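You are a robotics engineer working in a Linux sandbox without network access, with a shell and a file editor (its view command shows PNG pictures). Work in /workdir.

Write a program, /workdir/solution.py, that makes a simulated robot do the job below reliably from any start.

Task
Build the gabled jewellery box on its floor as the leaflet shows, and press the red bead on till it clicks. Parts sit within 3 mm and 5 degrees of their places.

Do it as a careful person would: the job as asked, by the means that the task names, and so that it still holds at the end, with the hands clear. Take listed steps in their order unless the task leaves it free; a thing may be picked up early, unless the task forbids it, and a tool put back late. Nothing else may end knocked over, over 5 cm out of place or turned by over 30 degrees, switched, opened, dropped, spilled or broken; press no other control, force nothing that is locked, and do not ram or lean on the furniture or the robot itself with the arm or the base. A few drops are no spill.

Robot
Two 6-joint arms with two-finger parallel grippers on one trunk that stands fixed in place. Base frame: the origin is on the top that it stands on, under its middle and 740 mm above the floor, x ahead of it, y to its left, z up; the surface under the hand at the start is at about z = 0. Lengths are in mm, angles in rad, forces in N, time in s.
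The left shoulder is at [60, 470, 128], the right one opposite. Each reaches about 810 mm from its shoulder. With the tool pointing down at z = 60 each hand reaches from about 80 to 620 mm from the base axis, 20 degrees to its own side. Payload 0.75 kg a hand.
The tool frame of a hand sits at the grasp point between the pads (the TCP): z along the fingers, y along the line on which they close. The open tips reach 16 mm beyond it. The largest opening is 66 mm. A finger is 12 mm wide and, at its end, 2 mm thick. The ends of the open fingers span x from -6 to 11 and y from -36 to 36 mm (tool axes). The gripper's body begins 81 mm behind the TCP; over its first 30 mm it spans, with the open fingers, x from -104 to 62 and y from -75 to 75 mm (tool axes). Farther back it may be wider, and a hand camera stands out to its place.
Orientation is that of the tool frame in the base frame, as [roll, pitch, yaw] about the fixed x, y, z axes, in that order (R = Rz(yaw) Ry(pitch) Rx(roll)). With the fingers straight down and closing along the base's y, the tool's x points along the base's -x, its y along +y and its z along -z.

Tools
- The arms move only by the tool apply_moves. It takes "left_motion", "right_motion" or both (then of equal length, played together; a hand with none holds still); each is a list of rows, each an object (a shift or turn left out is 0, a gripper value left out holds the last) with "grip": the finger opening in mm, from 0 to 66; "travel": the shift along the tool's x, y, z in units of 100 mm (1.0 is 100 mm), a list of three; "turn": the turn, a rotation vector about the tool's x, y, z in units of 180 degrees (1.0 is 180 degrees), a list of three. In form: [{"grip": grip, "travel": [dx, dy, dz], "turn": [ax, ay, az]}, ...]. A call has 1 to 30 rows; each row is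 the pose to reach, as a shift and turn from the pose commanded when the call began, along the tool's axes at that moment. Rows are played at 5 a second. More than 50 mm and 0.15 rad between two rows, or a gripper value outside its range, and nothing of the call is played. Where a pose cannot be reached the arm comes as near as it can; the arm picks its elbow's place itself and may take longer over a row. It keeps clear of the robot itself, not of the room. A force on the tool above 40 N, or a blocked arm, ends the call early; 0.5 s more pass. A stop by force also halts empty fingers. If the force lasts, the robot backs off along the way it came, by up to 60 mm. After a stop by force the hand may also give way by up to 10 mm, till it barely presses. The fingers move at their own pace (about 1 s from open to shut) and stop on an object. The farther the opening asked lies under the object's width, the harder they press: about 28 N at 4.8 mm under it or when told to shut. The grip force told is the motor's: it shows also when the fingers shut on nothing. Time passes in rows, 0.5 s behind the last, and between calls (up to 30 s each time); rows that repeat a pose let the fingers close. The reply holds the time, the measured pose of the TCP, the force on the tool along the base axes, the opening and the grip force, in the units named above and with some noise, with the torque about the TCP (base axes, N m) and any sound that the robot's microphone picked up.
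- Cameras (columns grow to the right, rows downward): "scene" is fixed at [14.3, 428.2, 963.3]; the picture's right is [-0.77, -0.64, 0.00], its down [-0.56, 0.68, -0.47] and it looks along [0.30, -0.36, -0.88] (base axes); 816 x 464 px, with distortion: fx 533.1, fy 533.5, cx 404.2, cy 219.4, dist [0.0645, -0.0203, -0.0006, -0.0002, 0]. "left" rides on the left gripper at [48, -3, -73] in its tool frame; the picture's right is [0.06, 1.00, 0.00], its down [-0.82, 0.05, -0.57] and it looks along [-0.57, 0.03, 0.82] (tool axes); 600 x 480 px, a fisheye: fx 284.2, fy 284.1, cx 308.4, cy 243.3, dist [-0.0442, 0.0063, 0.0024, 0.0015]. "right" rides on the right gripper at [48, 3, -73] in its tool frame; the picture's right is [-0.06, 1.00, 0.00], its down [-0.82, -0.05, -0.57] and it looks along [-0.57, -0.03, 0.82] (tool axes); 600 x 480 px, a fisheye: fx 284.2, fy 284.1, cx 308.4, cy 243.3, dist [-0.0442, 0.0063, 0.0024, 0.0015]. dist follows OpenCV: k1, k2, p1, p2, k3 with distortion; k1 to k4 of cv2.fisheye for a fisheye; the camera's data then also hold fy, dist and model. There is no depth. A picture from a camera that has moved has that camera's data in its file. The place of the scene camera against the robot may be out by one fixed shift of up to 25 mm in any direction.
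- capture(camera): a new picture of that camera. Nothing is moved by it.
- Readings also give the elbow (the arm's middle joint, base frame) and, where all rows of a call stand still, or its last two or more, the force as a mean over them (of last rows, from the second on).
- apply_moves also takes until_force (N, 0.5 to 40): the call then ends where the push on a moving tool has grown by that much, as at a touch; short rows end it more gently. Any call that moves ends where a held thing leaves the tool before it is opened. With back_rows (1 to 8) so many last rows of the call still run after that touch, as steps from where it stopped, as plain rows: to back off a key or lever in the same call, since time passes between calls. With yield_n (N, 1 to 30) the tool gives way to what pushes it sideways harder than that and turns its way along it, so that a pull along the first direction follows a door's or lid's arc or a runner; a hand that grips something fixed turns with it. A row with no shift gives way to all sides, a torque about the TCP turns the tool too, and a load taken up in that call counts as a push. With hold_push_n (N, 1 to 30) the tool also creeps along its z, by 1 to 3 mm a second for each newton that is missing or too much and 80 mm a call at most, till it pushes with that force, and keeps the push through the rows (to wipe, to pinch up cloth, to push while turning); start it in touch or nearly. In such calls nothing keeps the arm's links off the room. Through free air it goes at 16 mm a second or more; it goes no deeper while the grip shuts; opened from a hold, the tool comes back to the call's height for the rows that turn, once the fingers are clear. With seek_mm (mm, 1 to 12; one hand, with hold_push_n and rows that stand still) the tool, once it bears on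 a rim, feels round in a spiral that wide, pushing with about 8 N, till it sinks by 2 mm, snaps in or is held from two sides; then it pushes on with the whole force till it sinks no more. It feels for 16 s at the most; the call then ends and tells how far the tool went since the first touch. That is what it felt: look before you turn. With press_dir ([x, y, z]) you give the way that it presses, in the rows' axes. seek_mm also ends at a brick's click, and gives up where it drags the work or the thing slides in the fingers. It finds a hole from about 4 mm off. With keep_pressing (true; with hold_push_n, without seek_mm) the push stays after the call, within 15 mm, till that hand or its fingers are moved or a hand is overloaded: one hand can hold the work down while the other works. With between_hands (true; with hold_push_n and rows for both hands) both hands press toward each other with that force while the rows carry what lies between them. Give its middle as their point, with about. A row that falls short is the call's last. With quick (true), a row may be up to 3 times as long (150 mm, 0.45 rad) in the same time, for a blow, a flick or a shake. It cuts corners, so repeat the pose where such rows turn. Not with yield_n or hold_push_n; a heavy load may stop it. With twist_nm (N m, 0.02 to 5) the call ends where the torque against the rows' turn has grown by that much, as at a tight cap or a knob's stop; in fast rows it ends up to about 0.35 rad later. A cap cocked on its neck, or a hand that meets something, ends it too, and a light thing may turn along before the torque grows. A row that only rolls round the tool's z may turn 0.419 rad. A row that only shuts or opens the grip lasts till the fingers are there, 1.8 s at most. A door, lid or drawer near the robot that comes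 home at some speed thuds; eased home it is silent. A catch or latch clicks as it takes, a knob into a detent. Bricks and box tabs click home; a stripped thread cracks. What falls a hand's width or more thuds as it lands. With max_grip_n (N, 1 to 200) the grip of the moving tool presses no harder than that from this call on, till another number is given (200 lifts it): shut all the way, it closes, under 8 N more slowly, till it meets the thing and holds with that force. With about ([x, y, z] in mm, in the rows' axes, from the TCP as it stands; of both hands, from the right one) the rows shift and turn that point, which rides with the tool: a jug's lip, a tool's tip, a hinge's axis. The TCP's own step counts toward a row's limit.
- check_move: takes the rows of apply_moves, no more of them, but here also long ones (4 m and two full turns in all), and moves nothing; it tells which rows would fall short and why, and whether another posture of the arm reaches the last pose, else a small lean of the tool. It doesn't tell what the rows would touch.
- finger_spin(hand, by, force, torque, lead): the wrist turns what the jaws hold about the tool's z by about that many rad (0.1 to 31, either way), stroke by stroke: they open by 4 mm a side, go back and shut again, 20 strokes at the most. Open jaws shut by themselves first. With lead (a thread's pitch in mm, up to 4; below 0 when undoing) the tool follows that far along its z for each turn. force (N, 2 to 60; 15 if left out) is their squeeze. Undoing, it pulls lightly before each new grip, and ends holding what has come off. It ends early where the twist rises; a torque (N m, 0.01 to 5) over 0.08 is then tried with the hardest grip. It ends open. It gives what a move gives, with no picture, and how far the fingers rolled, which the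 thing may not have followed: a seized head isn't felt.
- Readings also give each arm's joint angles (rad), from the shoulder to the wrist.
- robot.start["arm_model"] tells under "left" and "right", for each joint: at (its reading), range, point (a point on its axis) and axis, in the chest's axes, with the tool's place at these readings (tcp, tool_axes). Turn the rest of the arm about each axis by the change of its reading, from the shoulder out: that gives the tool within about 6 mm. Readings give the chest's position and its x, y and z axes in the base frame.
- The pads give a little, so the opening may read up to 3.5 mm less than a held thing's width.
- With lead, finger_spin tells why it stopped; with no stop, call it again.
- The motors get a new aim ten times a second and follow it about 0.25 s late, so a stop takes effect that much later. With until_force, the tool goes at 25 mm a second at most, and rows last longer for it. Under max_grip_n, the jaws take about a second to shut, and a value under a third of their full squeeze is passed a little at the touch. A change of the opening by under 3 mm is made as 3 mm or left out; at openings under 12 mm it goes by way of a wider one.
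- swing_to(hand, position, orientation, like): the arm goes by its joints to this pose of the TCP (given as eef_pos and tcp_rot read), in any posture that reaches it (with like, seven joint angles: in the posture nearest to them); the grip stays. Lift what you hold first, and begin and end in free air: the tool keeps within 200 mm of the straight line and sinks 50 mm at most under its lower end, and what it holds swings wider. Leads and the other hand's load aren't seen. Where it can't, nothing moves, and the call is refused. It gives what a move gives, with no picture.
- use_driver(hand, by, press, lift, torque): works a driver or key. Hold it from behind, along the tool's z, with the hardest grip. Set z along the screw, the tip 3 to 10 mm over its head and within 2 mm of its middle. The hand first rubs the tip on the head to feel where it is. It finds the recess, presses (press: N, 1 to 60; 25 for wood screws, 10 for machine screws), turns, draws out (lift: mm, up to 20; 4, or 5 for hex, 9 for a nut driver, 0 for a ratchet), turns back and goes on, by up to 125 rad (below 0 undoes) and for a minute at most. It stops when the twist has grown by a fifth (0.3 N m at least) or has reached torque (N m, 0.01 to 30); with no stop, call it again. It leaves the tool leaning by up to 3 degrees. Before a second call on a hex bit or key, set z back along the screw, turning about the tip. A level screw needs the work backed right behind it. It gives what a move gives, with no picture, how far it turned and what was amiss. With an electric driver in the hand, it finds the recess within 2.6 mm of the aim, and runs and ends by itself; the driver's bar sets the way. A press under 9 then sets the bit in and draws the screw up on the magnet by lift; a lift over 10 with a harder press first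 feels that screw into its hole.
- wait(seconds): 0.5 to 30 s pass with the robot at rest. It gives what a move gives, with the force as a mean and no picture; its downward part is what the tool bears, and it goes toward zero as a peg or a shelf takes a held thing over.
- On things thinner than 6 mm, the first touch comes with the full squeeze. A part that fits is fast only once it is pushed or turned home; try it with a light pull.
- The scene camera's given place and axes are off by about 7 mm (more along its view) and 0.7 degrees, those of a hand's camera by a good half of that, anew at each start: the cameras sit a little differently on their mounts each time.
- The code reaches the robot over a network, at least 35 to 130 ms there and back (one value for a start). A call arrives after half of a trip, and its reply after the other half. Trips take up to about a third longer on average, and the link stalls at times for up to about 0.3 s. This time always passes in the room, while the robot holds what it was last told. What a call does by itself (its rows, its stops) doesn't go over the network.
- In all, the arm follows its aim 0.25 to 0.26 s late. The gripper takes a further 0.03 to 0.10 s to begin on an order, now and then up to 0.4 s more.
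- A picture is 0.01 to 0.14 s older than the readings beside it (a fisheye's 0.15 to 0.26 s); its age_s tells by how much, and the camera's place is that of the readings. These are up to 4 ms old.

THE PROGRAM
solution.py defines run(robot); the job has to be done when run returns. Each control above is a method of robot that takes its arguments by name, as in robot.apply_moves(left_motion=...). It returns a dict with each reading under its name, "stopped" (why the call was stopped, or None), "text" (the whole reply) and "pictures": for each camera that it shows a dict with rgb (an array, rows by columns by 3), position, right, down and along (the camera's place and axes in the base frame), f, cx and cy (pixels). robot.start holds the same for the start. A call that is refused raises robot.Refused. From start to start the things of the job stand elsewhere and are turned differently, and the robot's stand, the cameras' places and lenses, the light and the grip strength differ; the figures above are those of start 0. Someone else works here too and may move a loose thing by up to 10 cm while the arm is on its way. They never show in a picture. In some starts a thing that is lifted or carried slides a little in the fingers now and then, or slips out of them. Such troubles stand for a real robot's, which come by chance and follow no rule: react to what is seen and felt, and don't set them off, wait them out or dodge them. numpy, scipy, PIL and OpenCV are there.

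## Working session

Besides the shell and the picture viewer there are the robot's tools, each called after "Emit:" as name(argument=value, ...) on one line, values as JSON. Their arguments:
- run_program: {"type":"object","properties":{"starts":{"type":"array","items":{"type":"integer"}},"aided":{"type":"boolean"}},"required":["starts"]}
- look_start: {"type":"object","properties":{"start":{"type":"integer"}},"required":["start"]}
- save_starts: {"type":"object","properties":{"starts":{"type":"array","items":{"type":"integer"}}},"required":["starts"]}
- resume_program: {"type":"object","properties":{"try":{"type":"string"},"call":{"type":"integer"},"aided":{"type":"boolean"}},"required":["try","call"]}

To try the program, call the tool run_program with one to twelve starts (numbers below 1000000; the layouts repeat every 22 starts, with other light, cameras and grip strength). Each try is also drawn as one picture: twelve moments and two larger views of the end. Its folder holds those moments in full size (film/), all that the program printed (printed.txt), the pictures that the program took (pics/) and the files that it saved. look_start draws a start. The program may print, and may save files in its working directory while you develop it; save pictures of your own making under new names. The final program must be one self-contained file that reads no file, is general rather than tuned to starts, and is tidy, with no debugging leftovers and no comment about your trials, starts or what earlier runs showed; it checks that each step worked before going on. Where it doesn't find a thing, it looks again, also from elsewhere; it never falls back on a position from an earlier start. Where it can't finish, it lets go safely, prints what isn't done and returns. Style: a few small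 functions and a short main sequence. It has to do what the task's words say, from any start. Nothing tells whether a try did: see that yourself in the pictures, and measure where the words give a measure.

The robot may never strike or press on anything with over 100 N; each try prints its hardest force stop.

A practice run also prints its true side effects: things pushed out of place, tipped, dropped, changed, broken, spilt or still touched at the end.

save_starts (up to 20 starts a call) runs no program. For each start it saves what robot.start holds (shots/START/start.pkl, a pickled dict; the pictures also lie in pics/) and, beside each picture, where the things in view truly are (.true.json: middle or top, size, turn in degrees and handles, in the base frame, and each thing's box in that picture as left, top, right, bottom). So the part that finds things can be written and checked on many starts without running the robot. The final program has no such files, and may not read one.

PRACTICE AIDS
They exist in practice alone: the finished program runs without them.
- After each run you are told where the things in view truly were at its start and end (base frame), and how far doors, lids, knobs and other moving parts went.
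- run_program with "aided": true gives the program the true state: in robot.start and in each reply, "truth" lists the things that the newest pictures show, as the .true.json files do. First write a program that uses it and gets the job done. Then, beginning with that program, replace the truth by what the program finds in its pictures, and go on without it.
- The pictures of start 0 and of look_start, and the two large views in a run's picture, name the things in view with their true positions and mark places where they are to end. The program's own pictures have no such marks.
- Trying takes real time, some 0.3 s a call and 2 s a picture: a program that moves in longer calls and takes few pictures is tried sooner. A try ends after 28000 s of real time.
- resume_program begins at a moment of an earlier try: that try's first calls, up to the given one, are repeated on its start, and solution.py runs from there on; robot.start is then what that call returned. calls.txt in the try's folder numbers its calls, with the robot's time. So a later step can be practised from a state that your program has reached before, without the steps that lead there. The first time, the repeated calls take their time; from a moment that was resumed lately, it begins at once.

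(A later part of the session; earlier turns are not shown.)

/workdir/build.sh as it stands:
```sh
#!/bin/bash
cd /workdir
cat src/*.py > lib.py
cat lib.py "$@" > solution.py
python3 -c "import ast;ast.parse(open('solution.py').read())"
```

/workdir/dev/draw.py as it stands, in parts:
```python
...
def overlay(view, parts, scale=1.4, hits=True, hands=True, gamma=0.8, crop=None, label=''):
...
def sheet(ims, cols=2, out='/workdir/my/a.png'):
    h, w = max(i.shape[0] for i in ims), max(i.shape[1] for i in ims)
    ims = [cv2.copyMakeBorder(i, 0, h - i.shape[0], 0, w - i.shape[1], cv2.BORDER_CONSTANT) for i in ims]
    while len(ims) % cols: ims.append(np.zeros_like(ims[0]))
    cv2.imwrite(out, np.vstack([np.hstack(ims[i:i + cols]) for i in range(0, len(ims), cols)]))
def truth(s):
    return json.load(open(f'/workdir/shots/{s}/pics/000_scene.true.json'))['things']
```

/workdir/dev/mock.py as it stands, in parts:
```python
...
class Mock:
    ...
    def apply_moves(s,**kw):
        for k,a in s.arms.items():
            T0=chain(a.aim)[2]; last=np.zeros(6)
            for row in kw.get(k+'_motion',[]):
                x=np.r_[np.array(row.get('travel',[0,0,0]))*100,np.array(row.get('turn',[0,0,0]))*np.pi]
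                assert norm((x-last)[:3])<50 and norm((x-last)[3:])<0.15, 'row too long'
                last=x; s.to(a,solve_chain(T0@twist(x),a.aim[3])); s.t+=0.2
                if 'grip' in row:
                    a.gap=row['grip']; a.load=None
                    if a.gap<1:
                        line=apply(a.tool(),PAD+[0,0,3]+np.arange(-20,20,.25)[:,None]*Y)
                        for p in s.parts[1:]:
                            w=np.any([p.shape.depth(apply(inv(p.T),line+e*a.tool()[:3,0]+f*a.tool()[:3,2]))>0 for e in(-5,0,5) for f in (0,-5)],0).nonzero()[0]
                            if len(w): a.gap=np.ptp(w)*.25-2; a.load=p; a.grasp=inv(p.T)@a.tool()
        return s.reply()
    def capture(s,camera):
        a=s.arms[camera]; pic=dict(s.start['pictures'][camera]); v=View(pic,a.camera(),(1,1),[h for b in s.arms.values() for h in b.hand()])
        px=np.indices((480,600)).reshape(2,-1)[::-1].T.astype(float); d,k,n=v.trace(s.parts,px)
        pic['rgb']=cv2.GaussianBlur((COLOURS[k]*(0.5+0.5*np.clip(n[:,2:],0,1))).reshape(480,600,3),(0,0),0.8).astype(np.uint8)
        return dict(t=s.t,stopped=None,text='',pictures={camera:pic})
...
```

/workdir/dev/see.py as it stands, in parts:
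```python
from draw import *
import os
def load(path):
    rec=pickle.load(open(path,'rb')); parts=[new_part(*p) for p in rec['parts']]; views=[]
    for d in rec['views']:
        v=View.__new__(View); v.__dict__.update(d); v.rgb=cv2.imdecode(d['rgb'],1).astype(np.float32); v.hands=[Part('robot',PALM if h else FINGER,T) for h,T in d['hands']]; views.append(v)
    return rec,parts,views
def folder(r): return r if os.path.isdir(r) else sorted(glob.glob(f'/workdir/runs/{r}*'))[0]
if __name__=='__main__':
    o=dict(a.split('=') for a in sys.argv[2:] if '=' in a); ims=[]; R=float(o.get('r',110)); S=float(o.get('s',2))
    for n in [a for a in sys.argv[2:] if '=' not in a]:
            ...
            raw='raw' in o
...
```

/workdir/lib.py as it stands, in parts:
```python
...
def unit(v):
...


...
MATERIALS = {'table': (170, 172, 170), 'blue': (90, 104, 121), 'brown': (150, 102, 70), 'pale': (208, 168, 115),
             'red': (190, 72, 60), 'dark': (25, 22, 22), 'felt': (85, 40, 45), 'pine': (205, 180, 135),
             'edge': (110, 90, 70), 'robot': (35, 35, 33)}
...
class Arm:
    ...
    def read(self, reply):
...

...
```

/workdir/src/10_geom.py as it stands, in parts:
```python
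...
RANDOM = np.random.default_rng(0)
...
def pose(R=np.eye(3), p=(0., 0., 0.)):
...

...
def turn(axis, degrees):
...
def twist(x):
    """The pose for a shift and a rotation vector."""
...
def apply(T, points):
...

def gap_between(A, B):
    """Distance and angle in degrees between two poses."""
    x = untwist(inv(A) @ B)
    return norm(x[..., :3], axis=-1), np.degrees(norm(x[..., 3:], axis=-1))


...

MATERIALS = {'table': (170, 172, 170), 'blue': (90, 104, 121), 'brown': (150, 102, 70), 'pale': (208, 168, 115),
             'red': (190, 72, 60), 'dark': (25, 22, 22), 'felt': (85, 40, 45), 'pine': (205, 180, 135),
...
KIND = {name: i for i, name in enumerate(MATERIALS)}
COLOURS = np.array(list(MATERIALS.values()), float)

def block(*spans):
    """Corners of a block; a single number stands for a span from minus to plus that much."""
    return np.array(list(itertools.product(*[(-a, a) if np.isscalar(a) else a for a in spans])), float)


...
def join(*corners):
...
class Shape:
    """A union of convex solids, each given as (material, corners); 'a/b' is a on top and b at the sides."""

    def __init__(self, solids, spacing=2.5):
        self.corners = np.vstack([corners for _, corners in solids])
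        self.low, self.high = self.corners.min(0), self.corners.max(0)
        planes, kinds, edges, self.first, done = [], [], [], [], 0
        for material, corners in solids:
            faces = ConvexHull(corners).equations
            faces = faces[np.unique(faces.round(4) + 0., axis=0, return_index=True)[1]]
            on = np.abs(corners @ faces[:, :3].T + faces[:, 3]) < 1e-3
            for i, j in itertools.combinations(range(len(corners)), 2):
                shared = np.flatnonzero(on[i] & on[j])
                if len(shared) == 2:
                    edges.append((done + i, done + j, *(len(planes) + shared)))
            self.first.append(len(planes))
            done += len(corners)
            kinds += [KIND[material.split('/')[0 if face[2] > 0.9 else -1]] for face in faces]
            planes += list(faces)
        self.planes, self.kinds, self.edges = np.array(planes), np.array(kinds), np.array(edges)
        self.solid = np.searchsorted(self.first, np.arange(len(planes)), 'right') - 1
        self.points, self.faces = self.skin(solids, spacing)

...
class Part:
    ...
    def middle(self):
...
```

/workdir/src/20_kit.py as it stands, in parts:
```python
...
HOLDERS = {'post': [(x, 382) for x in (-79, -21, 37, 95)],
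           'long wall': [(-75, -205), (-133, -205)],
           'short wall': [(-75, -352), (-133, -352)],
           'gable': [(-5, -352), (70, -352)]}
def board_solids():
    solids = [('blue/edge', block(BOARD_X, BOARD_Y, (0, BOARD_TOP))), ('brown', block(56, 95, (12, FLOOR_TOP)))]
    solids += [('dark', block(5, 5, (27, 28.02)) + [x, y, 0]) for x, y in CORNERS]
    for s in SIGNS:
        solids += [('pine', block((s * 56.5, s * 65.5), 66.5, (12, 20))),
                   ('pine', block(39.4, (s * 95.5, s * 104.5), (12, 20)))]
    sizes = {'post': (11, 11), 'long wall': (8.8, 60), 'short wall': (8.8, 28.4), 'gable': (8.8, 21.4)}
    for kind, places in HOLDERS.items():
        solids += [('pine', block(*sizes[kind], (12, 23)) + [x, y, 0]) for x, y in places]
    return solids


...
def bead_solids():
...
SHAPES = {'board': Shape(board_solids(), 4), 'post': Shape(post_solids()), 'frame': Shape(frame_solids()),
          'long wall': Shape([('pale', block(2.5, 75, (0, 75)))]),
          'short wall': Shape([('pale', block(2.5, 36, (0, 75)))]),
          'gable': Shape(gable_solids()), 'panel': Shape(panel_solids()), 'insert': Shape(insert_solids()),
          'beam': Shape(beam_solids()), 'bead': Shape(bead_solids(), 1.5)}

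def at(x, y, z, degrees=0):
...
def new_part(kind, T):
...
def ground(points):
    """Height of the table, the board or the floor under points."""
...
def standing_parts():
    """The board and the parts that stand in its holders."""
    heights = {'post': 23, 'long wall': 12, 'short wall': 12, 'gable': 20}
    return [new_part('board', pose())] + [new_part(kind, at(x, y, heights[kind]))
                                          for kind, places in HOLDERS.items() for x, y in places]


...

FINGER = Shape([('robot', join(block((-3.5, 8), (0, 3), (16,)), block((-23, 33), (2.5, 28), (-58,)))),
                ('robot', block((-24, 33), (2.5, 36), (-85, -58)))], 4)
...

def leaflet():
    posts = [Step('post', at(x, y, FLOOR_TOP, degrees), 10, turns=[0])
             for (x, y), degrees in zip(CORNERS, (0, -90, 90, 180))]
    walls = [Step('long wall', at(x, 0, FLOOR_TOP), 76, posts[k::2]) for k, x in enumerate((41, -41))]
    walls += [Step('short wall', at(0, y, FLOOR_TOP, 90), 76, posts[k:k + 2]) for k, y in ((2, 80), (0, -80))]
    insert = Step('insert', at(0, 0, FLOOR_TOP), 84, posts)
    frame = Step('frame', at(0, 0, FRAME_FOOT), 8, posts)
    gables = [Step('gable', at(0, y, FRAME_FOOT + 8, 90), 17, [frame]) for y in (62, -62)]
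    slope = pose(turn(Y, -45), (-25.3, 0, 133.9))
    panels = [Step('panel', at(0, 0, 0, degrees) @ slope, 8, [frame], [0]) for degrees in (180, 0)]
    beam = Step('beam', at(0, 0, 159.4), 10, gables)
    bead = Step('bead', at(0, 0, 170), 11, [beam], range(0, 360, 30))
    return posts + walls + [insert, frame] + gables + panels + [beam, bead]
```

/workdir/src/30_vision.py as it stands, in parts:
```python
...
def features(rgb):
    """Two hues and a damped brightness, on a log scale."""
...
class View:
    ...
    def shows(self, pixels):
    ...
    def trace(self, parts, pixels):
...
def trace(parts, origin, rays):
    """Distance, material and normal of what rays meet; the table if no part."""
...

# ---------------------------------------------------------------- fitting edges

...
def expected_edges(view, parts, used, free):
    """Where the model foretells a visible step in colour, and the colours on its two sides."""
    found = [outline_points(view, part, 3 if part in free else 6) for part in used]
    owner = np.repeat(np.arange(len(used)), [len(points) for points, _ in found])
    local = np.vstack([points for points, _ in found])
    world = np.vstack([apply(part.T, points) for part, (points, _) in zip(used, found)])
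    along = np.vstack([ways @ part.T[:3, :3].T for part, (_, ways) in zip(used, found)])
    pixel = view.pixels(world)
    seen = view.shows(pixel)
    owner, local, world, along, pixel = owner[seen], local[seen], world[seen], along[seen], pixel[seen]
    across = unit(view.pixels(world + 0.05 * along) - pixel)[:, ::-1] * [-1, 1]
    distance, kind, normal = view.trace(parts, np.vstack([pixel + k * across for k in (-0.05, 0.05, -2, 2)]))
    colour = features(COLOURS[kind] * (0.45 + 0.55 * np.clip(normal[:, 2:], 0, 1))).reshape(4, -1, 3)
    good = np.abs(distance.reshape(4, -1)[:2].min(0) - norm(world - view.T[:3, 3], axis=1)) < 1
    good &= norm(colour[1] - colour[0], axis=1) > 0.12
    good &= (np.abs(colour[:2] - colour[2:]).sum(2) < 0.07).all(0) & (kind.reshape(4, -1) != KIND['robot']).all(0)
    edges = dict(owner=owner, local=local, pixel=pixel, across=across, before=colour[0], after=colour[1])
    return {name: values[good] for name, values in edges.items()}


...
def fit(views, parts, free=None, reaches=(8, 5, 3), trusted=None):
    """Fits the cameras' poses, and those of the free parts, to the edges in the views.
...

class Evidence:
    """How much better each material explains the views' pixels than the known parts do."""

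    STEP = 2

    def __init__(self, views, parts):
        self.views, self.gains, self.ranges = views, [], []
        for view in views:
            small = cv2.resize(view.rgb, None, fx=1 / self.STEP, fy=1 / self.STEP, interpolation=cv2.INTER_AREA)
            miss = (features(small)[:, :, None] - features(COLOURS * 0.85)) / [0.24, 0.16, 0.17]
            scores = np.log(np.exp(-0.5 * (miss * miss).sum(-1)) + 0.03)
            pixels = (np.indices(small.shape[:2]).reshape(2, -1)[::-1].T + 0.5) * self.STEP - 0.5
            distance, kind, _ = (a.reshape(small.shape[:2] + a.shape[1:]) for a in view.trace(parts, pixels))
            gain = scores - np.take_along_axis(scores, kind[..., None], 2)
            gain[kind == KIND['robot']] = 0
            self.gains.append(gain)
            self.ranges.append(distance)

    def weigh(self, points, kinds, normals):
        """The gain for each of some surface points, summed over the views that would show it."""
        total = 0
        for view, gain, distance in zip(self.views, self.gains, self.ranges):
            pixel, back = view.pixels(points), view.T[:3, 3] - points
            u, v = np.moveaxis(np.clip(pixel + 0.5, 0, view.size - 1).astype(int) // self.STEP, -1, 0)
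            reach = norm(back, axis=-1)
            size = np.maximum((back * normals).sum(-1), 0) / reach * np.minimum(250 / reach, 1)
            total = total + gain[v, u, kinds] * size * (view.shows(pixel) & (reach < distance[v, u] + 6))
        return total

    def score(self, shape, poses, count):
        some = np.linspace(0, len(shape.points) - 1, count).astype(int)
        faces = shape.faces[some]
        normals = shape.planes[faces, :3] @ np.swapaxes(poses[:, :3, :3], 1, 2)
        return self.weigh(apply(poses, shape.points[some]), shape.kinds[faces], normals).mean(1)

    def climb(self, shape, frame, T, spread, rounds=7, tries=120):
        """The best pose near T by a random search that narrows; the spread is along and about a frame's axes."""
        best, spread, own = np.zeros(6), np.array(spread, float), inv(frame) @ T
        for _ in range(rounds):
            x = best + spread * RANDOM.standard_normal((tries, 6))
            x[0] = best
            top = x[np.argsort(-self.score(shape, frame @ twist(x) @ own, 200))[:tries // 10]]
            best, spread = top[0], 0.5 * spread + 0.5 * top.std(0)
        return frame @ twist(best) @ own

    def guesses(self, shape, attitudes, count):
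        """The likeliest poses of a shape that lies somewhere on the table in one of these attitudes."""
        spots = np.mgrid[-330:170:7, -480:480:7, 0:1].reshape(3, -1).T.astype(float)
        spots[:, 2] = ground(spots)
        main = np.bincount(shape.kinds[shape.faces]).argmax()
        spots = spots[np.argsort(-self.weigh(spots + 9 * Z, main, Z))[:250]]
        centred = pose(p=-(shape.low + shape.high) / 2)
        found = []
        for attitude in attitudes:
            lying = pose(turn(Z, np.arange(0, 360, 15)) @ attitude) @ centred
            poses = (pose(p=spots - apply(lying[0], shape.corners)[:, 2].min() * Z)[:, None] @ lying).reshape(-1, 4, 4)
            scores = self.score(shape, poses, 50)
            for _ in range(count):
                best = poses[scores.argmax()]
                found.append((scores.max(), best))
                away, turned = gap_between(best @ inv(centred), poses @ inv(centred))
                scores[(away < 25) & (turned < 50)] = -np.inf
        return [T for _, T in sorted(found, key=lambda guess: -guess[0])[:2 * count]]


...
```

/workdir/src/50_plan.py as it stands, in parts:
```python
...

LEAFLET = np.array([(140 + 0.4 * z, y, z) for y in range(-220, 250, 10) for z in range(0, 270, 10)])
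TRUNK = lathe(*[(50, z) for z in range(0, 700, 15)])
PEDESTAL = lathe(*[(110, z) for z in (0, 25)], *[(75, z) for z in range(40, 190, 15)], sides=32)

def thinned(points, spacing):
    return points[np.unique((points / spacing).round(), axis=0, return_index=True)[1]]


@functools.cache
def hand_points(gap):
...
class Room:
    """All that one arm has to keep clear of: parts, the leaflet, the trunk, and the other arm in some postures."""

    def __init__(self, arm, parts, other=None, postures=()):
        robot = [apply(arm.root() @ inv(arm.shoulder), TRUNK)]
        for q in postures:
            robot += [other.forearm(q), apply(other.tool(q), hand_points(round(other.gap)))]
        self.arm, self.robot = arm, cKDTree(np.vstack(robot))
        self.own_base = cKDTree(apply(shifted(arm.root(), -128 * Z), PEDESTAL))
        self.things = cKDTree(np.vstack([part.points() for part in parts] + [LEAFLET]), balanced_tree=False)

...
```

View /workdir/my/a.png

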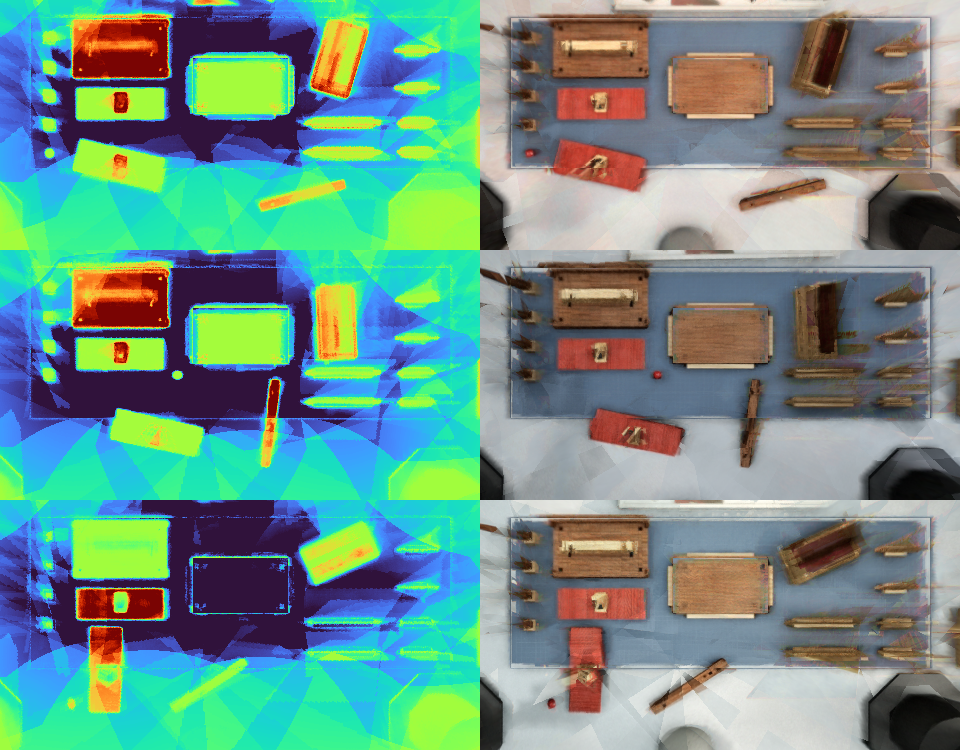

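```bash
cd /workdir && python3 - <<'E'
s=open('src/30_vision.py').read()
s=s[:s.index("class Evidence:")]+'''class Evidence:
    """How much better each material explains the views' pixels than the known parts do."""

    STEP = 2

    def __init__(self, views, parts):
        self.views, self.parts, self.maps = views, list(parts), []
        for view in views:
            small = cv2.resize(view.rgb, None, fx=1 / self.STEP, fy=1 / self.STEP, interpolation=cv2.INTER_AREA)
            miss = (features(small).reshape(-1, 1, 3) - features(COLOURS * 0.85)) / np.float32([0.24, 0.16, 0.17])
            pixels = (np.indices(small.shape[:2]).reshape(2, -1)[::-1].T + 0.5) * self.STEP - 0.5
            distance, kind, _ = view.trace(parts, pixels)
            self.maps.append((np.log(np.exp(-0.5 * (miss * miss).sum(-1)) + 0.03), view.rays(pixels), distance, kind))

    def add(self, part):
        self.parts.append(part)
        for view, (_, rays, distance, kind) in zip(self.views, self.maps):
            reach, material, _ = trace([part], view.T[:3, 3], rays)
            hit = reach < distance
            distance[hit], kind[hit] = reach[hit], material[hit]

    def weigh(self, points, kinds, normals):
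        """The gain for each of some surface points, as a mean over the views that would show it."""
        total, weight = 0, 0.3
        for view, (scores, _, distance, known) in zip(self.views, self.maps):
            pixel, back = view.pixels(points), view.T[:3, 3] - points
            cell = np.clip(pixel + 0.5, 0, view.size - 1).astype(int) // self.STEP @ [1, view.size[0] // self.STEP]
            reach = norm(back, axis=-1)
            size = np.maximum((back * normals).sum(-1), 0) / reach * np.minimum(250 / reach, 1)
            size = size * (view.shows(pixel) & (reach < distance[cell] + 6) & (known[cell] != KIND['robot']))
            total, weight = total + (scores[cell, kinds] - scores[cell, known[cell]]) * size, weight + size
        return total / weight

    def score(self, shape, poses, count):
        some = np.linspace(0, len(shape.points) - 1, count).astype(int)
        faces = shape.faces[some]
        normals = shape.planes[faces, :3] @ np.swapaxes(poses[:, :3, :3], 1, 2)
        return self.weigh(apply(poses, shape.points[some]), shape.kinds[faces], normals).mean(1)

    def climb(self, shape, frame, T, spread, rounds=8, tries=100):
        """The best pose near T by a random search that narrows; the spread is along and about a frame's axes."""
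        best, spread, own = np.zeros(6), np.array(spread, float), inv(frame) @ T
        for _ in range(rounds):
            x = best + spread * RANDOM.standard_normal((tries, 6))
            x[0] = best
            top = x[np.argsort(-self.score(shape, frame @ twist(x) @ own, 200))[:tries // 10]]
            best, spread = top[0], 0.5 * spread + 0.5 * top.std(0)
        return frame @ twist(best) @ own

    def spots(self, shape, count=260):
        """Places on the table that show a shape's main material, thinned out evenly."""
        spots = np.mgrid[-340:200:6, -480:480:6, 0:1].reshape(3, -1).T.astype(float)
        spots[:, 2] = ground(spots)
        main = np.bincount(shape.kinds[shape.faces]).argmax()
        gain = self.weigh(spots + 7 * Z, main, Z)
        spots, spacing = spots[gain >= min(0.5, np.sort(gain)[-10])], 6
        while len(thinned(spots, spacing)) > count:
            spacing *= 1.1
        return thinned(spots, spacing)

    def guesses(self, shape, attitudes, count):
        """The likeliest poses of a shape that lies somewhere on the table in one of these attitudes."""
        spots, centred, found = self.spots(shape), pose(p=-(shape.low + shape.high) / 2), []
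        for attitude in attitudes:
            lying = pose(turn(Z, np.arange(0, 360, 15)) @ attitude) @ centred
            poses = (pose(p=spots - apply(lying[0], shape.corners)[:, 2].min() * Z)[:, None] @ lying).reshape(-1, 4, 4)
            scores = self.score(shape, poses, 40)
            for _ in range(count):
                best = poses[scores.argmax()]
                found.append((scores.max(), best))
                away, turned = gap_between(best @ inv(centred), poses @ inv(centred))
                scores[(away < 20) & (turned < 50)] = -np.inf
        return [T for _, T in sorted(found, key=lambda guess: -guess[0])[:2 * count]]


def own_frame(part):
    return pose(p=part.middle())


def best_views(views, part, parts, count=5):
    """The views that show most of a part."""
    points = part.points()[::len(part.shape.points) // 60]

    def worth(view):
        pixel, reach = view.pixels(points), norm(points - view.T[:3, 3], axis=1)
        return ((view.shows(pixel) & (view.trace(parts, pixel)[0] > reach - 8)) / reach).sum()
    return sorted(views, key=worth)[-count:]


def search(kind, evidence, attitudes):
    """Looks for a loose part of this kind; gives the best find and its share of matching edges."""
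    finds = []
    for T in evidence.guesses(SHAPES[kind], attitudes, 3):
        part = new_part(kind, T)
        part.T = evidence.climb(part.shape, own_frame(part), T, (8, 8, 4, 0.1, 0.1, 0.1))
        quality, = fit(best_views(evidence.views, part, evidence.parts), evidence.parts + [part],
                       {part: (own_frame(part), (5, 5, 5, 0.15, 0.15, 0.15))}, (8, 5, 3))
        finds.append((quality * evidence.score(part.shape, part.T[None], 3000)[0], quality, part))
    score, quality, part = max(finds, key=lambda find: find[0])
    return part, quality if score > 0.05 else 0
'''
open('src/30_vision.py','w').write(s)
s=open('src/50_plan.py').read()
t='''def thinned(points, spacing):
    return points[np.unique((points / spacing).round(), axis=0, return_index=True)[1]]


'''
s=s.replace(t,'')
open('src/50_plan.py','w').write(s)
s=open('src/10_geom.py').read()
s=s.replace("def gap_between(",t+"def gap_between(")
open('src/10_geom.py','w').write(s)
E
./build.sh; cat > dev/t4.py <<'E'
from see import *
for s in map(int,sys.argv[1:]):
    rec,parts,views=load(f'/workdir/my/survey{s}.pkl')
    tr=truth(s); off=np.array([[t['centre'][0]-95,-70,0] for t in tr if 'post' in t['name']]).max(0)
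    line=f'{s}'; t0=time.time(); ev=Evidence(views,parts)
    for kind in ('frame','insert','panel','panel','beam','bead'):
        p,q=search(kind,ev,[np.eye(3)]+([turn(X,90)] if kind=='bead' else [])); sc=ev.score(p.shape,p.T[None],3000)[0]; ev.add(p)
        t=min((t for t in tr if t['name'].endswith(kind)),key=lambda t:norm(t['centre']-off-p.middle()))
        yaw=np.degrees(np.arctan2(p.T[1,0],p.T[0,0]))-90
        line+=f" | {kind} q{q:.2f} s{sc:.2f} e{norm(t['centre']-off-p.middle()):.1f} y{(yaw-t['yaw']+180)%360-180:.0f} t{np.degrees(np.arccos(p.T[2,2])):.0f}/{t['tilt']:.0f}"
    print(line,'%.0fs'%(time.time()-t0),flush=True)
E
cd dev; export OMP_NUM_THREADS=1; (python3 t4.py 0 4 7 12 > /tmp/a.txt 2>&1 & python3 t4.py 13 15 16 18 > /tmp/b.txt 2>&1; wait); cat /tmp/a.txt /tmp/b.txt
```

```text
0 | frame q0.73 s1.19 e0.1 y-180 t0/0 | insert q0.62 s0.77 e0.5 y180 t0/0 | panel q0.90 s1.30 e0.2 y-0 t1/0 | panel q0.89 s1.12 e0.6 y-0 t0/0 | beam q0.82 s0.53 e1.1 y0 t1/0 | bead q0.21 s0.63 e630.8 y38 t15/0 29s
4 | frame q0.78 s1.10 e0.2 y-180 t0/0 | insert q0.88 s0.66 e0.8 y180 t0/0 | panel q0.92 s1.26 e0.5 y0 t1/0 | panel q0.91 s1.03 e0.7 y-0 t8/9 | beam q0.82 s0.79 e0.4 y180 t7/7 | bead q0.15 s0.79 e429.2 y139 t20/0 29s
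7 | frame q0.80 s1.17 e0.2 y-180 t0/0 | insert q0.76 s0.80 e0.3 y-0 t0/0 | panel q0.93 s1.09 e0.3 y-0 t1/0 | panel q0.84 s0.96 e0.4 y0 t7/7 | beam q0.84 s0.57 e0.6 y-0 t8/8 | bead q0.24 s1.04 e653.9 y-37 t90/0 30s
12 | frame q0.79 s1.07 e0.2 y-180 t0/0 | insert q0.73 s0.59 e0.6 y-0 t0/0 | panel q0.90 s1.33 e0.2 y0 t0/0 | panel q0.93 s1.28 e0.2 y-0 t1/0 | beam q0.85 s0.79 e0.5 y180 t2/0 | bead q0.70 s0.31 e0.7 y-128 t109/87 32s
13 | frame q0.80 s1.16 e0.4 y-180 t0/0 | insert q0.83 s0.63 e0.6 y0 t1/0 | panel q0.93 s1.21 e0.6 y-0 t1/0 | panel q0.86 s1.19 e0.4 y-0 t1/0 | beam q0.87 s0.55 e0.5 y-0 t0/0 | bead q0.25 s0.95 e540.3 y-62 t85/0 30s
15 | frame q0.79 s1.13 e0.2 y-180 t0/0 | insert q0.81 s0.68 e0.3 y-0 t0/0 | panel q0.94 s1.29 e0.3 y-0 t1/0 | panel q0.89 s0.95 e0.6 y0 t0/0 | beam q0.75 s0.57 e0.6 y-179 t16/15 | bead q0.45 s1.22 e498.6 y-173 t99/0 28s
16 | frame q0.71 s1.15 e0.4 y0 t0/0 | insert q0.46 s0.75 e0.6 y0 t0/0 | panel q0.92 s1.27 e0.3 y0 t1/0 | panel q0.89 s0.87 e0.7 y-0 t6/7 | beam q0.90 s0.70 e0.6 y1 t7/7 | bead q0.37 s1.05 e463.8 y-31 t102/0 32s
18 | frame q0.80 s1.15 e0.1 y-179 t0/0 | insert q0.77 s0.77 e0.7 y-180 t1/0 | panel q0.90 s1.32 e0.2 y0 t1/0 | panel q0.92 s0.93 e0.5 y1 t0/0 | beam q0.77 s0.86 e0.3 y-1 t10/11 | bead q0.21 s0.56 e469.1 y-73 t29/0 30s
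```

```bash
cd /workdir && python3 - <<'E'
s=open('src/30_vision.py').read()
s=s.replace('''        spots[:, 2] = ground(spots)
        main =''','''        height, kind = surface(self.parts, spots)
        spots = (spots + np.outer(height, Z))[(height < 30) & (kind != KIND['felt']) & (kind != KIND['pale'])]
        main =''')
s=s.replace('''# ---------------------------------------------------------------- fitting edges''','''def surface(parts, spots):
    """Height and material of what lies uppermost at some spots."""
    above = 1e5 * Z
    distance, kind, _ = trace(parts, above, unit(spots * [1, 1, 0] - above))
    return above[2] + distance * unit(spots * [1, 1, 0] - above)[:, 2], kind


# ---------------------------------------------------------------- fitting edges''')
open('src/30_vision.py','w').write(s)
E
./build.sh; cd dev; export OMP_NUM_THREADS=1; (python3 t4.py 0 4 7 12 > /tmp/a.txt 2>&1 & python3 t4.py 13 15 16 18 > /tmp/b.txt 2>&1; wait); cat /tmp/a.txt /tmp/b.txt | awk -F'|' '{print $1,$6,$7}'
```

```text
0   beam q0.88 s0.56 e0.9 y0 t5/0   bead q0.21 s0.72 e629.9 y-156 t10/0 32s
4   beam q0.82 s0.79 e0.4 y180 t7/7   bead q0.15 s0.79 e429.2 y139 t20/0 32s
7   beam q0.84 s0.58 e0.7 y-0 t8/8   bead q0.23 s1.40 e79.2 y-36 t19/0 31s
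12   beam q0.85 s0.79 e0.5 y180 t2/0   bead q0.64 s0.29 e0.3 y-135 t98/87 30s
13   beam q0.87 s0.55 e0.5 y-0 t0/0   bead q0.25 s0.95 e540.3 y-62 t85/0 32s
15   beam q0.75 s0.57 e0.7 y1 t16/15   bead q0.42 s1.25 e500.4 y-177 t102/0 30s
16   beam q0.90 s0.70 e0.6 y1 t7/7   bead q0.36 s1.06 e465.3 y-32 t104/0 31s
18   beam q0.78 s0.86 e0.2 y179 t10/11   bead q0.21 s0.75 e456.4 y-9 t69/0 30s
```

```bash
cd /workdir/dev; export OMP_NUM_THREADS=1; cat > t5.py <<'E'
from see import *
ims=[]
for s in map(int,sys.argv[1:]):
    rec,parts,views=load(f'/workdir/my/survey{s}.pkl'); ev=Evidence(views,parts)
    for kind in ('frame','insert','panel','panel','beam'):
        p,q=search(kind,ev,[np.eye(3)]); ev.add(p)
    pickle.dump([(p.kind,p.T) for p in ev.parts],open(f'/workdir/my/found{s}.pkl','wb'))
    p,q=search('bead',ev,[np.eye(3)]); print(p.middle(),q)
    tr=truth(s); off=np.array([[t['centre'][0]-95,-70,0] for t in tr if 'post' in t['name']]).max(0)
    c=[t['centre']-off for t in tr if 'bead' in t['name']][0]; b=new_part('bead',pose(p=c-8*Z)); print('true',c,ev.score(b.shape,b.T[None],3000))
    for x in (p,b):
        for v in best_views(views,x,ev.parts,2): ims.append(overlay(v,ev.parts+[x],scale=4,hits=False,hands=False,crop=(v.pixels(x.middle()[None])[0],38)))
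sheet(ims,4)
E
python3 t5.py 13 7
```

```text
[ 184.41 -162.9     8.44] 0.23684210526315788
true [-227.  193.    8.] [0.16]
[ 184.03 -159.91   13.53] 0.29310344827586204
true [-237.  338.    8.] [0.13]
```

View /workdir/my/a.png

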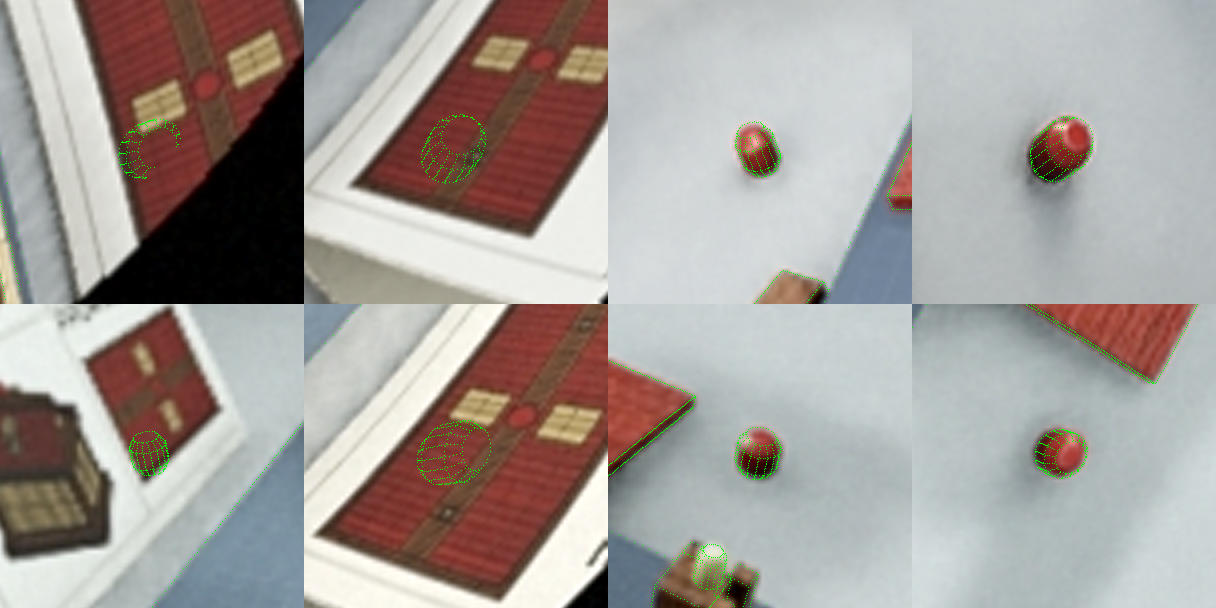

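```bash
cd /workdir/dev; export OMP_NUM_THREADS=1; cat > t6.py <<'E'
from see import *
import collections
acc=collections.defaultdict(list); ims=[]
for s in (0,4,7,12,13,15,16,18):
    rec,parts,views=load(f'/workdir/my/survey{s}.pkl')
    tr=truth(s); off=np.array([[t['centre'][0]-95,-70,0] for t in tr if 'post' in t['name']]).max(0)
    for t in tr:
        k=t['name'].split()[-1]
        if k in('frame','insert','panel','beam','bead') and t['tilt']==0:
            sh=SHAPES[k]; parts.append(new_part(k,pose(turn(Z,t['yaw']+90),t['centre']-off)@pose(p=-(sh.low+sh.high)/2)))
    for p in parts:
        ix=RANDOM.choice(len(p.shape.points),400); P=p.points()[ix]; f=p.shape.faces[ix]; N=p.shape.planes[f,:3]@p.T[:3,:3].T; loc=collections.defaultdict(list)
        for v in views:
            px=v.pixels(P); d=norm(P-v.T[:3,3],axis=1); ok=v.shows(px)&(np.abs(v.trace(parts,px)[0]-d)<0.5)&(d<350)&((unit(v.T[:3,3]-P)*N).sum(1)>0.3)
            c=v.rgb[px[ok,1].round().astype(int),px[ok,0].round().astype(int)]
            for cc,kk,nz in zip(c,p.shape.kinds[f][ok],N[ok,2]): loc[(p.kind,list(MATERIALS)[kk],'up' if nz>0.6 else 'side')].append(cc)
        for k,c in loc.items():
            if len(c)>15: acc[k].append(np.median(c,0))
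    if s in (0,4,13,16):
        g=np.mgrid[300:100:-1,330:-330:-1,0:1]; P=g.reshape(3,-1).T.astype(float); col=[]
        for v in views:
            px=v.pixels(P); ok=v.shows(px); d,k,_=trace(v.hands,v.T[:3,3],unit(P-v.T[:3,3])); ok&=k!=KIND['robot']; c=cv2.remap(v.rgb,px.reshape(g.shape[1:3]+(2,)).astype(np.float32),None,cv2.INTER_LINEAR); c[~ok.reshape(g.shape[1:3])]=np.nan; col.append(c)
        im=np.nan_to_num(np.nanmedian(col,0)).astype(np.uint8)[:,:,::-1].copy(); im[150,::4]=(0,0,255); im[::4,30::100]=(0,0,255); ims.append(im)
for k in sorted(acc): a=np.array(acc[k]); print(k,np.median(a,0).round(),features(a).std(0),len(a))
sheet(ims,2)
E
python3 t6.py 2>&1 | grep -v Warn
```

```text
('bead', 'red', 'side') [95. 23. 20.] [0.15 0.17 0.08] 6
('bead', 'red', 'up') [190.  72.  68.] [0.11 0.07 0.01] 5
('beam', 'brown', 'side') [37. 21. 13.] [0.05 0.08 0.11] 3
('beam', 'brown', 'up') [135.  80.  50.] [0.09 0.02 0.03] 3
('beam', 'pale', 'side') [137. 116.  83.] [0. 0. 0.] 1
('board', 'blue', 'up') [ 84. 100. 114.] [0.08 0.03 0.03] 8
('board', 'brown', 'side') [24. 11.  6.] [0. 0. 0.] 1
('board', 'brown', 'up') [154. 104.  72.] [0.07 0.04 0.04] 8
('board', 'pine', 'side') [73. 60. 45.] [0.07 0.07 0.05] 4
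('board', 'pine', 'up') [164. 136. 110.] [0.09 0.03 0.04] 8
('frame', 'brown', 'side') [40. 22. 12.] [0.15 0.1  0.06] 8
('frame', 'brown', 'up') [115.  76.  54.] [0.06 0.04 0.03] 8
('frame', 'dark', 'up') [54. 37. 23.] [0.14 0.02 0.05] 2
('frame', 'pale', 'side') [112.  78.  48.] [0.05 0.06 0.03] 8
('frame', 'pale', 'up') [228. 205. 162.] [0.07 0.03 0.02] 8
('gable', 'pale', 'side') [114.  72.  44.] [0.11 0.05 0.08] 16
('gable', 'pale', 'up') [157. 107.  76.] [0.09 0.06 0.04] 16
('insert', 'brown', 'side') [55. 26. 11.] [0.08 0.05 0.1 ] 8
('insert', 'brown', 'up') [131.  98.  69.] [0.09 0.05 0.04] 7
('insert', 'felt', 'up') [47.  9.  8.] [0.14 0.08 0.1 ] 8
('insert', 'pale', 'side') [71. 54. 32.] [0.27 0.17 0.15] 8
('insert', 'pale', 'up') [198. 166. 125.] [0.06 0.04 0.05] 8
('long wall', 'pale', 'side') [123.  86.  51.] [0.09 0.05 0.07] 16
('long wall', 'pale', 'up') [222. 198. 156.] [0.08 0.04 0.04] 16
('panel', 'dark', 'up') [58. 46. 32.] [0.18 0.11 0.05] 5
('panel', 'pale', 'side') [79. 48. 28.] [0.11 0.05 0.12] 4
('panel', 'pale', 'up') [196. 170. 121.] [0.07 0.05 0.02] 11
('panel', 'red', 'side') [79. 42. 39.] [0.1  0.09 0.05] 11
('panel', 'red', 'up') [153.  62.  53.] [0.07 0.05 0.03] 13
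('post', 'brown', 'side') [30. 15.  7.] [0.1  0.09 0.07] 32
('post', 'brown', 'up') [90. 64. 44.] [0.07 0.07 0.04] 30
('post', 'dark', 'side') [6. 2. 0.] [0.26 0.1  0.04] 30
('post', 'pale', 'side') [159. 140. 108.] [0.08 0.04 0.04] 32
('post', 'pale', 'up') [211. 204. 176.] [0. 0. 0.] 1
('short wall', 'pale', 'side') [120.  86.  53.] [0.09 0.04 0.07] 16
('short wall', 'pale', 'up') [224. 194. 154.] [0.07 0.04 0.03] 16
```

View /workdir/my/a.png

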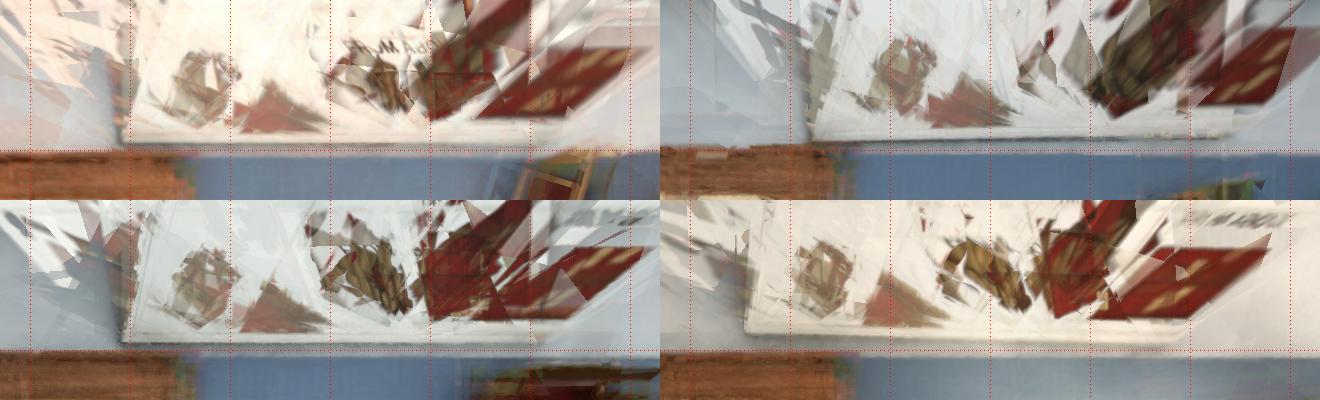

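```bash
cd /workdir && python3 - <<'E'
s=open('src/10_geom.py').read()
i,j=s.index("MATERIALS = {"),s.index("def block(")
s=s[:i]+'''MATERIALS = {'table': [(170, 172, 170), (170, 172, 170)], 'blue': [(84, 100, 114), (50, 42, 34)],
             'brown': [(138, 90, 60), (48, 25, 14)], 'pale': [(215, 188, 145), (118, 86, 52)],
             'red': [(165, 66, 56), (88, 30, 27)], 'dark': [(28, 22, 19), (10, 7, 6)],
             'felt': [(52, 13, 12), (40, 10, 9)], 'pine': [(170, 142, 112), (76, 62, 46)],
             'ignored': [(35, 35, 33), (35, 35, 33)]}
KIND = {name: i for i, name in enumerate(MATERIALS)}
TOP_COLOURS, SIDE_COLOURS = np.swapaxes(np.array(list(MATERIALS.values()), float), 0, 1)


def shade(kind, normal):
    """The colour that a material shows on a face with this normal."""
    up = np.clip(normal[..., 2:], 0, 1)
    return up * TOP_COLOURS[kind] + (1 - up) * SIDE_COLOURS[kind]


'''+s[j:]
s=s.replace("""each given as (material, corners); 'a/b' is a on top and b at the sides.""","each given as (material, corners).")
s=s.replace("kinds += [KIND[material.split('/')[0 if face[2] > 0.9 else -1]] for face in faces]","kinds += [KIND[material]] * len(faces)")
open('src/10_geom.py','w').write(s)
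s=open('src/20_kit.py').read()
s=s.replace("'blue/edge'","'blue'").replace("('robot',","('ignored',")
s=s.replace("""'bead': Shape(bead_solids(), 1.5)}""","""'bead': Shape(bead_solids(), 1.5),
          'leaflet': Shape([('ignored', join(block((155, 280), (-230, 260), (0,)), block((263, 280), (-230, 260), (270,))))], 9)}""")
s=s.replace('''    """The board and the parts that stand in its holders."""''','''    """The board, the leaflet, and the parts that stand in the board's holders."""''')
s=s.replace("""    return [new_part('board', pose())] + [new_part(kind, at(x, y, heights[kind]))
                                          for kind, places in HOLDERS.items() for x, y in places]""","""    held = [new_part(kind, at(x, y, heights[kind])) for kind, places in HOLDERS.items() for x, y in places]
    return [new_part('board', pose()), new_part('leaflet', pose())] + held""")
s=s.replace("def leaflet():","def instructions():")
open('src/20_kit.py','w').write(s)
s=open('src/30_vision.py').read()
s=s.replace("KIND['robot']","KIND['ignored']")
s=s.replace("features(COLOURS[kind] * (0.45 + 0.55 * np.clip(normal[:, 2:], 0, 1)))","features(shade(kind, normal))")
i,j=s.index("class Evidence:"),s.index("    def score(self, shape")
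s=s[:i]+'''def likeness(seen, expected):
    miss = (seen - expected) / np.float32([0.24, 0.16, 0.17])
    return np.log(np.exp(-0.5 * (miss * miss).sum(-1)) + 0.03)


class Evidence:
    """How much better a supposed surface explains the views' pixels than the known parts do."""

    STEP = 2

    def __init__(self, views, parts):
        self.views, self.parts, self.maps = views, list(parts), []
        for view in views:
            small = cv2.resize(view.rgb, None, fx=1 / self.STEP, fy=1 / self.STEP, interpolation=cv2.INTER_AREA)
            pixels = (np.indices(small.shape[:2]).reshape(2, -1)[::-1].T + 0.5) * self.STEP - 0.5
            distance, kind, normal = view.trace(parts, pixels)
            seen = features(small).reshape(-1, 3)
            known = np.where(kind == KIND['ignored'], np.nan, likeness(seen, features(shade(kind, normal))))
            self.maps.append((seen, view.rays(pixels), distance, known))

    def add(self, part):
        self.parts.append(part)
        for view, (seen, rays, distance, known) in zip(self.views, self.maps):
            reach, kind, normal = trace([part], view.T[:3, 3], rays)
            hit = reach < distance
            distance[hit], known[hit] = reach[hit], likeness(seen[hit], features(shade(kind[hit], normal[hit])))

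    def weigh(self, points, kinds, normals):
        """The gain for each of some surface points, as a mean over the views that would show it."""
        total, weight, expected = 0, 0.3, features(shade(kinds, normals))
        for view, (seen, _, distance, known) in zip(self.views, self.maps):
            pixel, back = view.pixels(points), view.T[:3, 3] - points
            cell = np.clip(pixel + 0.5, 0, view.size - 1).astype(int) // self.STEP @ [1, view.size[0] // self.STEP]
            reach, gain = norm(back, axis=-1), likeness(seen[cell], expected) - known[cell]
            size = np.maximum((back * normals).sum(-1), 0) / reach * np.minimum(250 / reach, 1)
            size = size * (view.shows(pixel) & (reach < distance[cell] + 6) & np.isfinite(gain))
            total, weight = total + np.nan_to_num(gain) * size, weight + size
        return total / weight

'''+s[j:]
open('src/30_vision.py','w').write(s)
s=open('src/50_plan.py').read()
s=s.replace("LEAFLET = np.array([(140 + 0.4 * z, y, z) for y in range(-220, 250, 10) for z in range(0, 270, 10)])\n","").replace(" + [LEAFLET])",")").replace("parts, the leaflet, the trunk,","the parts, the trunk,")
open('src/50_plan.py','w').write(s)
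import re
for f in ('dev/hook.py','dev/t_plan.py'):
    s=open(f).read(); s=s.replace("leaflet()","instructions()"); open(f,'w').write(s)
s=open('dev/mock.py').read(); s=s.replace("(COLOURS[k]*(0.5+0.5*np.clip(n[:,2:],0,1)))","shade(k,n)").replace("s.parts[1:]","s.parts[2:]"); open('dev/mock.py','w').write(s)
s=open('dev/t4.py').read(); s=s.replace("ev=Evidence(views,parts)","ev=Evidence(views,standing_parts())"); open('dev/t4.py','w').write(s)
E
grep -n "Part('ignored'\|Part('robot'" src/*.py dev/*.py | cut -c1-120; sed -i "s/Part('ignored'/Part('robot'/g" src/20_kit.py; ./build.sh; cd dev; export OMP_NUM_THREADS=1; (python3 t4.py 0 4 7 12 > /tmp/a.txt 2>&1 & python3 t4.py 13 15 16 18 > /tmp/b.txt 2>&1; wait); cat /tmp/a.txt /tmp/b.txt
```

```text
src/20_kit.py:115:    return [Part('ignored', FINGER, tool @ pose(np.diag([1., s, 1.]), (0, s * gap / 2, 0))) for s in S
src/20_kit.py:116:        Part('ignored', PALM, tool)]
dev/see.py:6:        v=View.__new__(View); v.__dict__.update(d); v.rgb=cv2.imdecode(d['rgb'],1).astype(np.float32); v.ha
0 | frame q0.76 s1.28 e0.2 y-180 t0/0 | insert q0.88 s1.02 e0.4 y180 t0/0 | panel q0.92 s1.32 e0.2 y-0 t1/0 | panel q0.89 s1.13 e0.6 y-0 t0/0 | beam q0.74 s0.52 e1.6 y180 t1/0 | bead q0.74 s0.73 e1.0 y142 t34/0 30s
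4 | frame q0.81 s1.21 e0.3 y-180 t0/0 | insert q0.91 s0.94 e0.9 y180 t0/0 | panel q0.94 s1.32 e0.5 y0 t1/0 | panel q0.91 s1.07 e0.8 y-0 t8/9 | beam q0.82 s1.00 e0.5 y-0 t7/7 | bead q0.91 s0.28 e1.0 y-65 t4/0 29s
7 | frame q0.84 s1.20 e0.2 y-180 t0/0 | insert q0.83 s1.07 e0.2 y180 t0/0 | panel q0.87 s1.00 e0.3 y0 t7/7 | panel q0.95 s1.18 e0.3 y-0 t1/0 | beam q0.79 s0.59 e0.6 y-0 t8/8 | bead q0.65 s0.31 e1.3 y136 t41/0 30s
12 | frame q0.81 s1.21 e0.2 y-180 t0/0 | insert q0.84 s0.94 e0.6 y-0 t0/0 | panel q0.91 s1.34 e0.2 y0 t0/0 | panel q0.95 s1.30 e0.2 y-0 t1/0 | beam q0.80 s0.91 e0.6 y180 t1/0 | bead q0.78 s0.41 e0.8 y75 t93/87 33s
13 | frame q0.88 s1.25 e0.4 y-180 t0/0 | insert q0.88 s0.90 e0.8 y0 t1/0 | panel q0.74 s1.21 e0.8 y-180 t1/0 | panel q0.89 s1.23 e0.5 y0 t1/0 | beam q0.86 s0.61 e0.5 y-0 t1/0 | bead q0.61 s0.42 e1.5 y-58 t120/0 30s
15 | frame q0.83 s1.22 e0.3 y-180 t0/0 | insert q0.85 s1.04 e0.3 y-0 t0/0 | panel q0.96 s1.35 e0.4 y-0 t1/0 | panel q0.86 s0.94 e0.6 y0 t0/0 | beam q0.79 s0.71 e0.6 y1 t16/15 | bead q0.85 s0.28 e0.9 y157 t2/0 31s
16 | frame q0.80 s1.29 e0.2 y-180 t0/0 | insert q0.78 s0.86 e0.5 y-180 t0/0 | panel q0.95 s1.27 e0.3 y0 t1/0 | panel q0.85 s0.86 e0.7 y-0 t6/7 | beam q0.88 s0.78 e0.6 y1 t8/7 | bead q0.89 s0.46 e1.2 y-130 t4/0 31s
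18 | frame q0.83 s1.23 e0.2 y-179 t0/0 | insert q0.80 s0.96 e0.5 y-180 t0/0 | panel q0.91 s1.33 e0.2 y0 t1/0 | panel q0.90 s0.89 e0.6 y1 t0/0 | beam q0.81 s0.96 e0.3 y-1 t10/11 | bead q0.85 s0.48 e0.4 y-161 t10/0 32s
```

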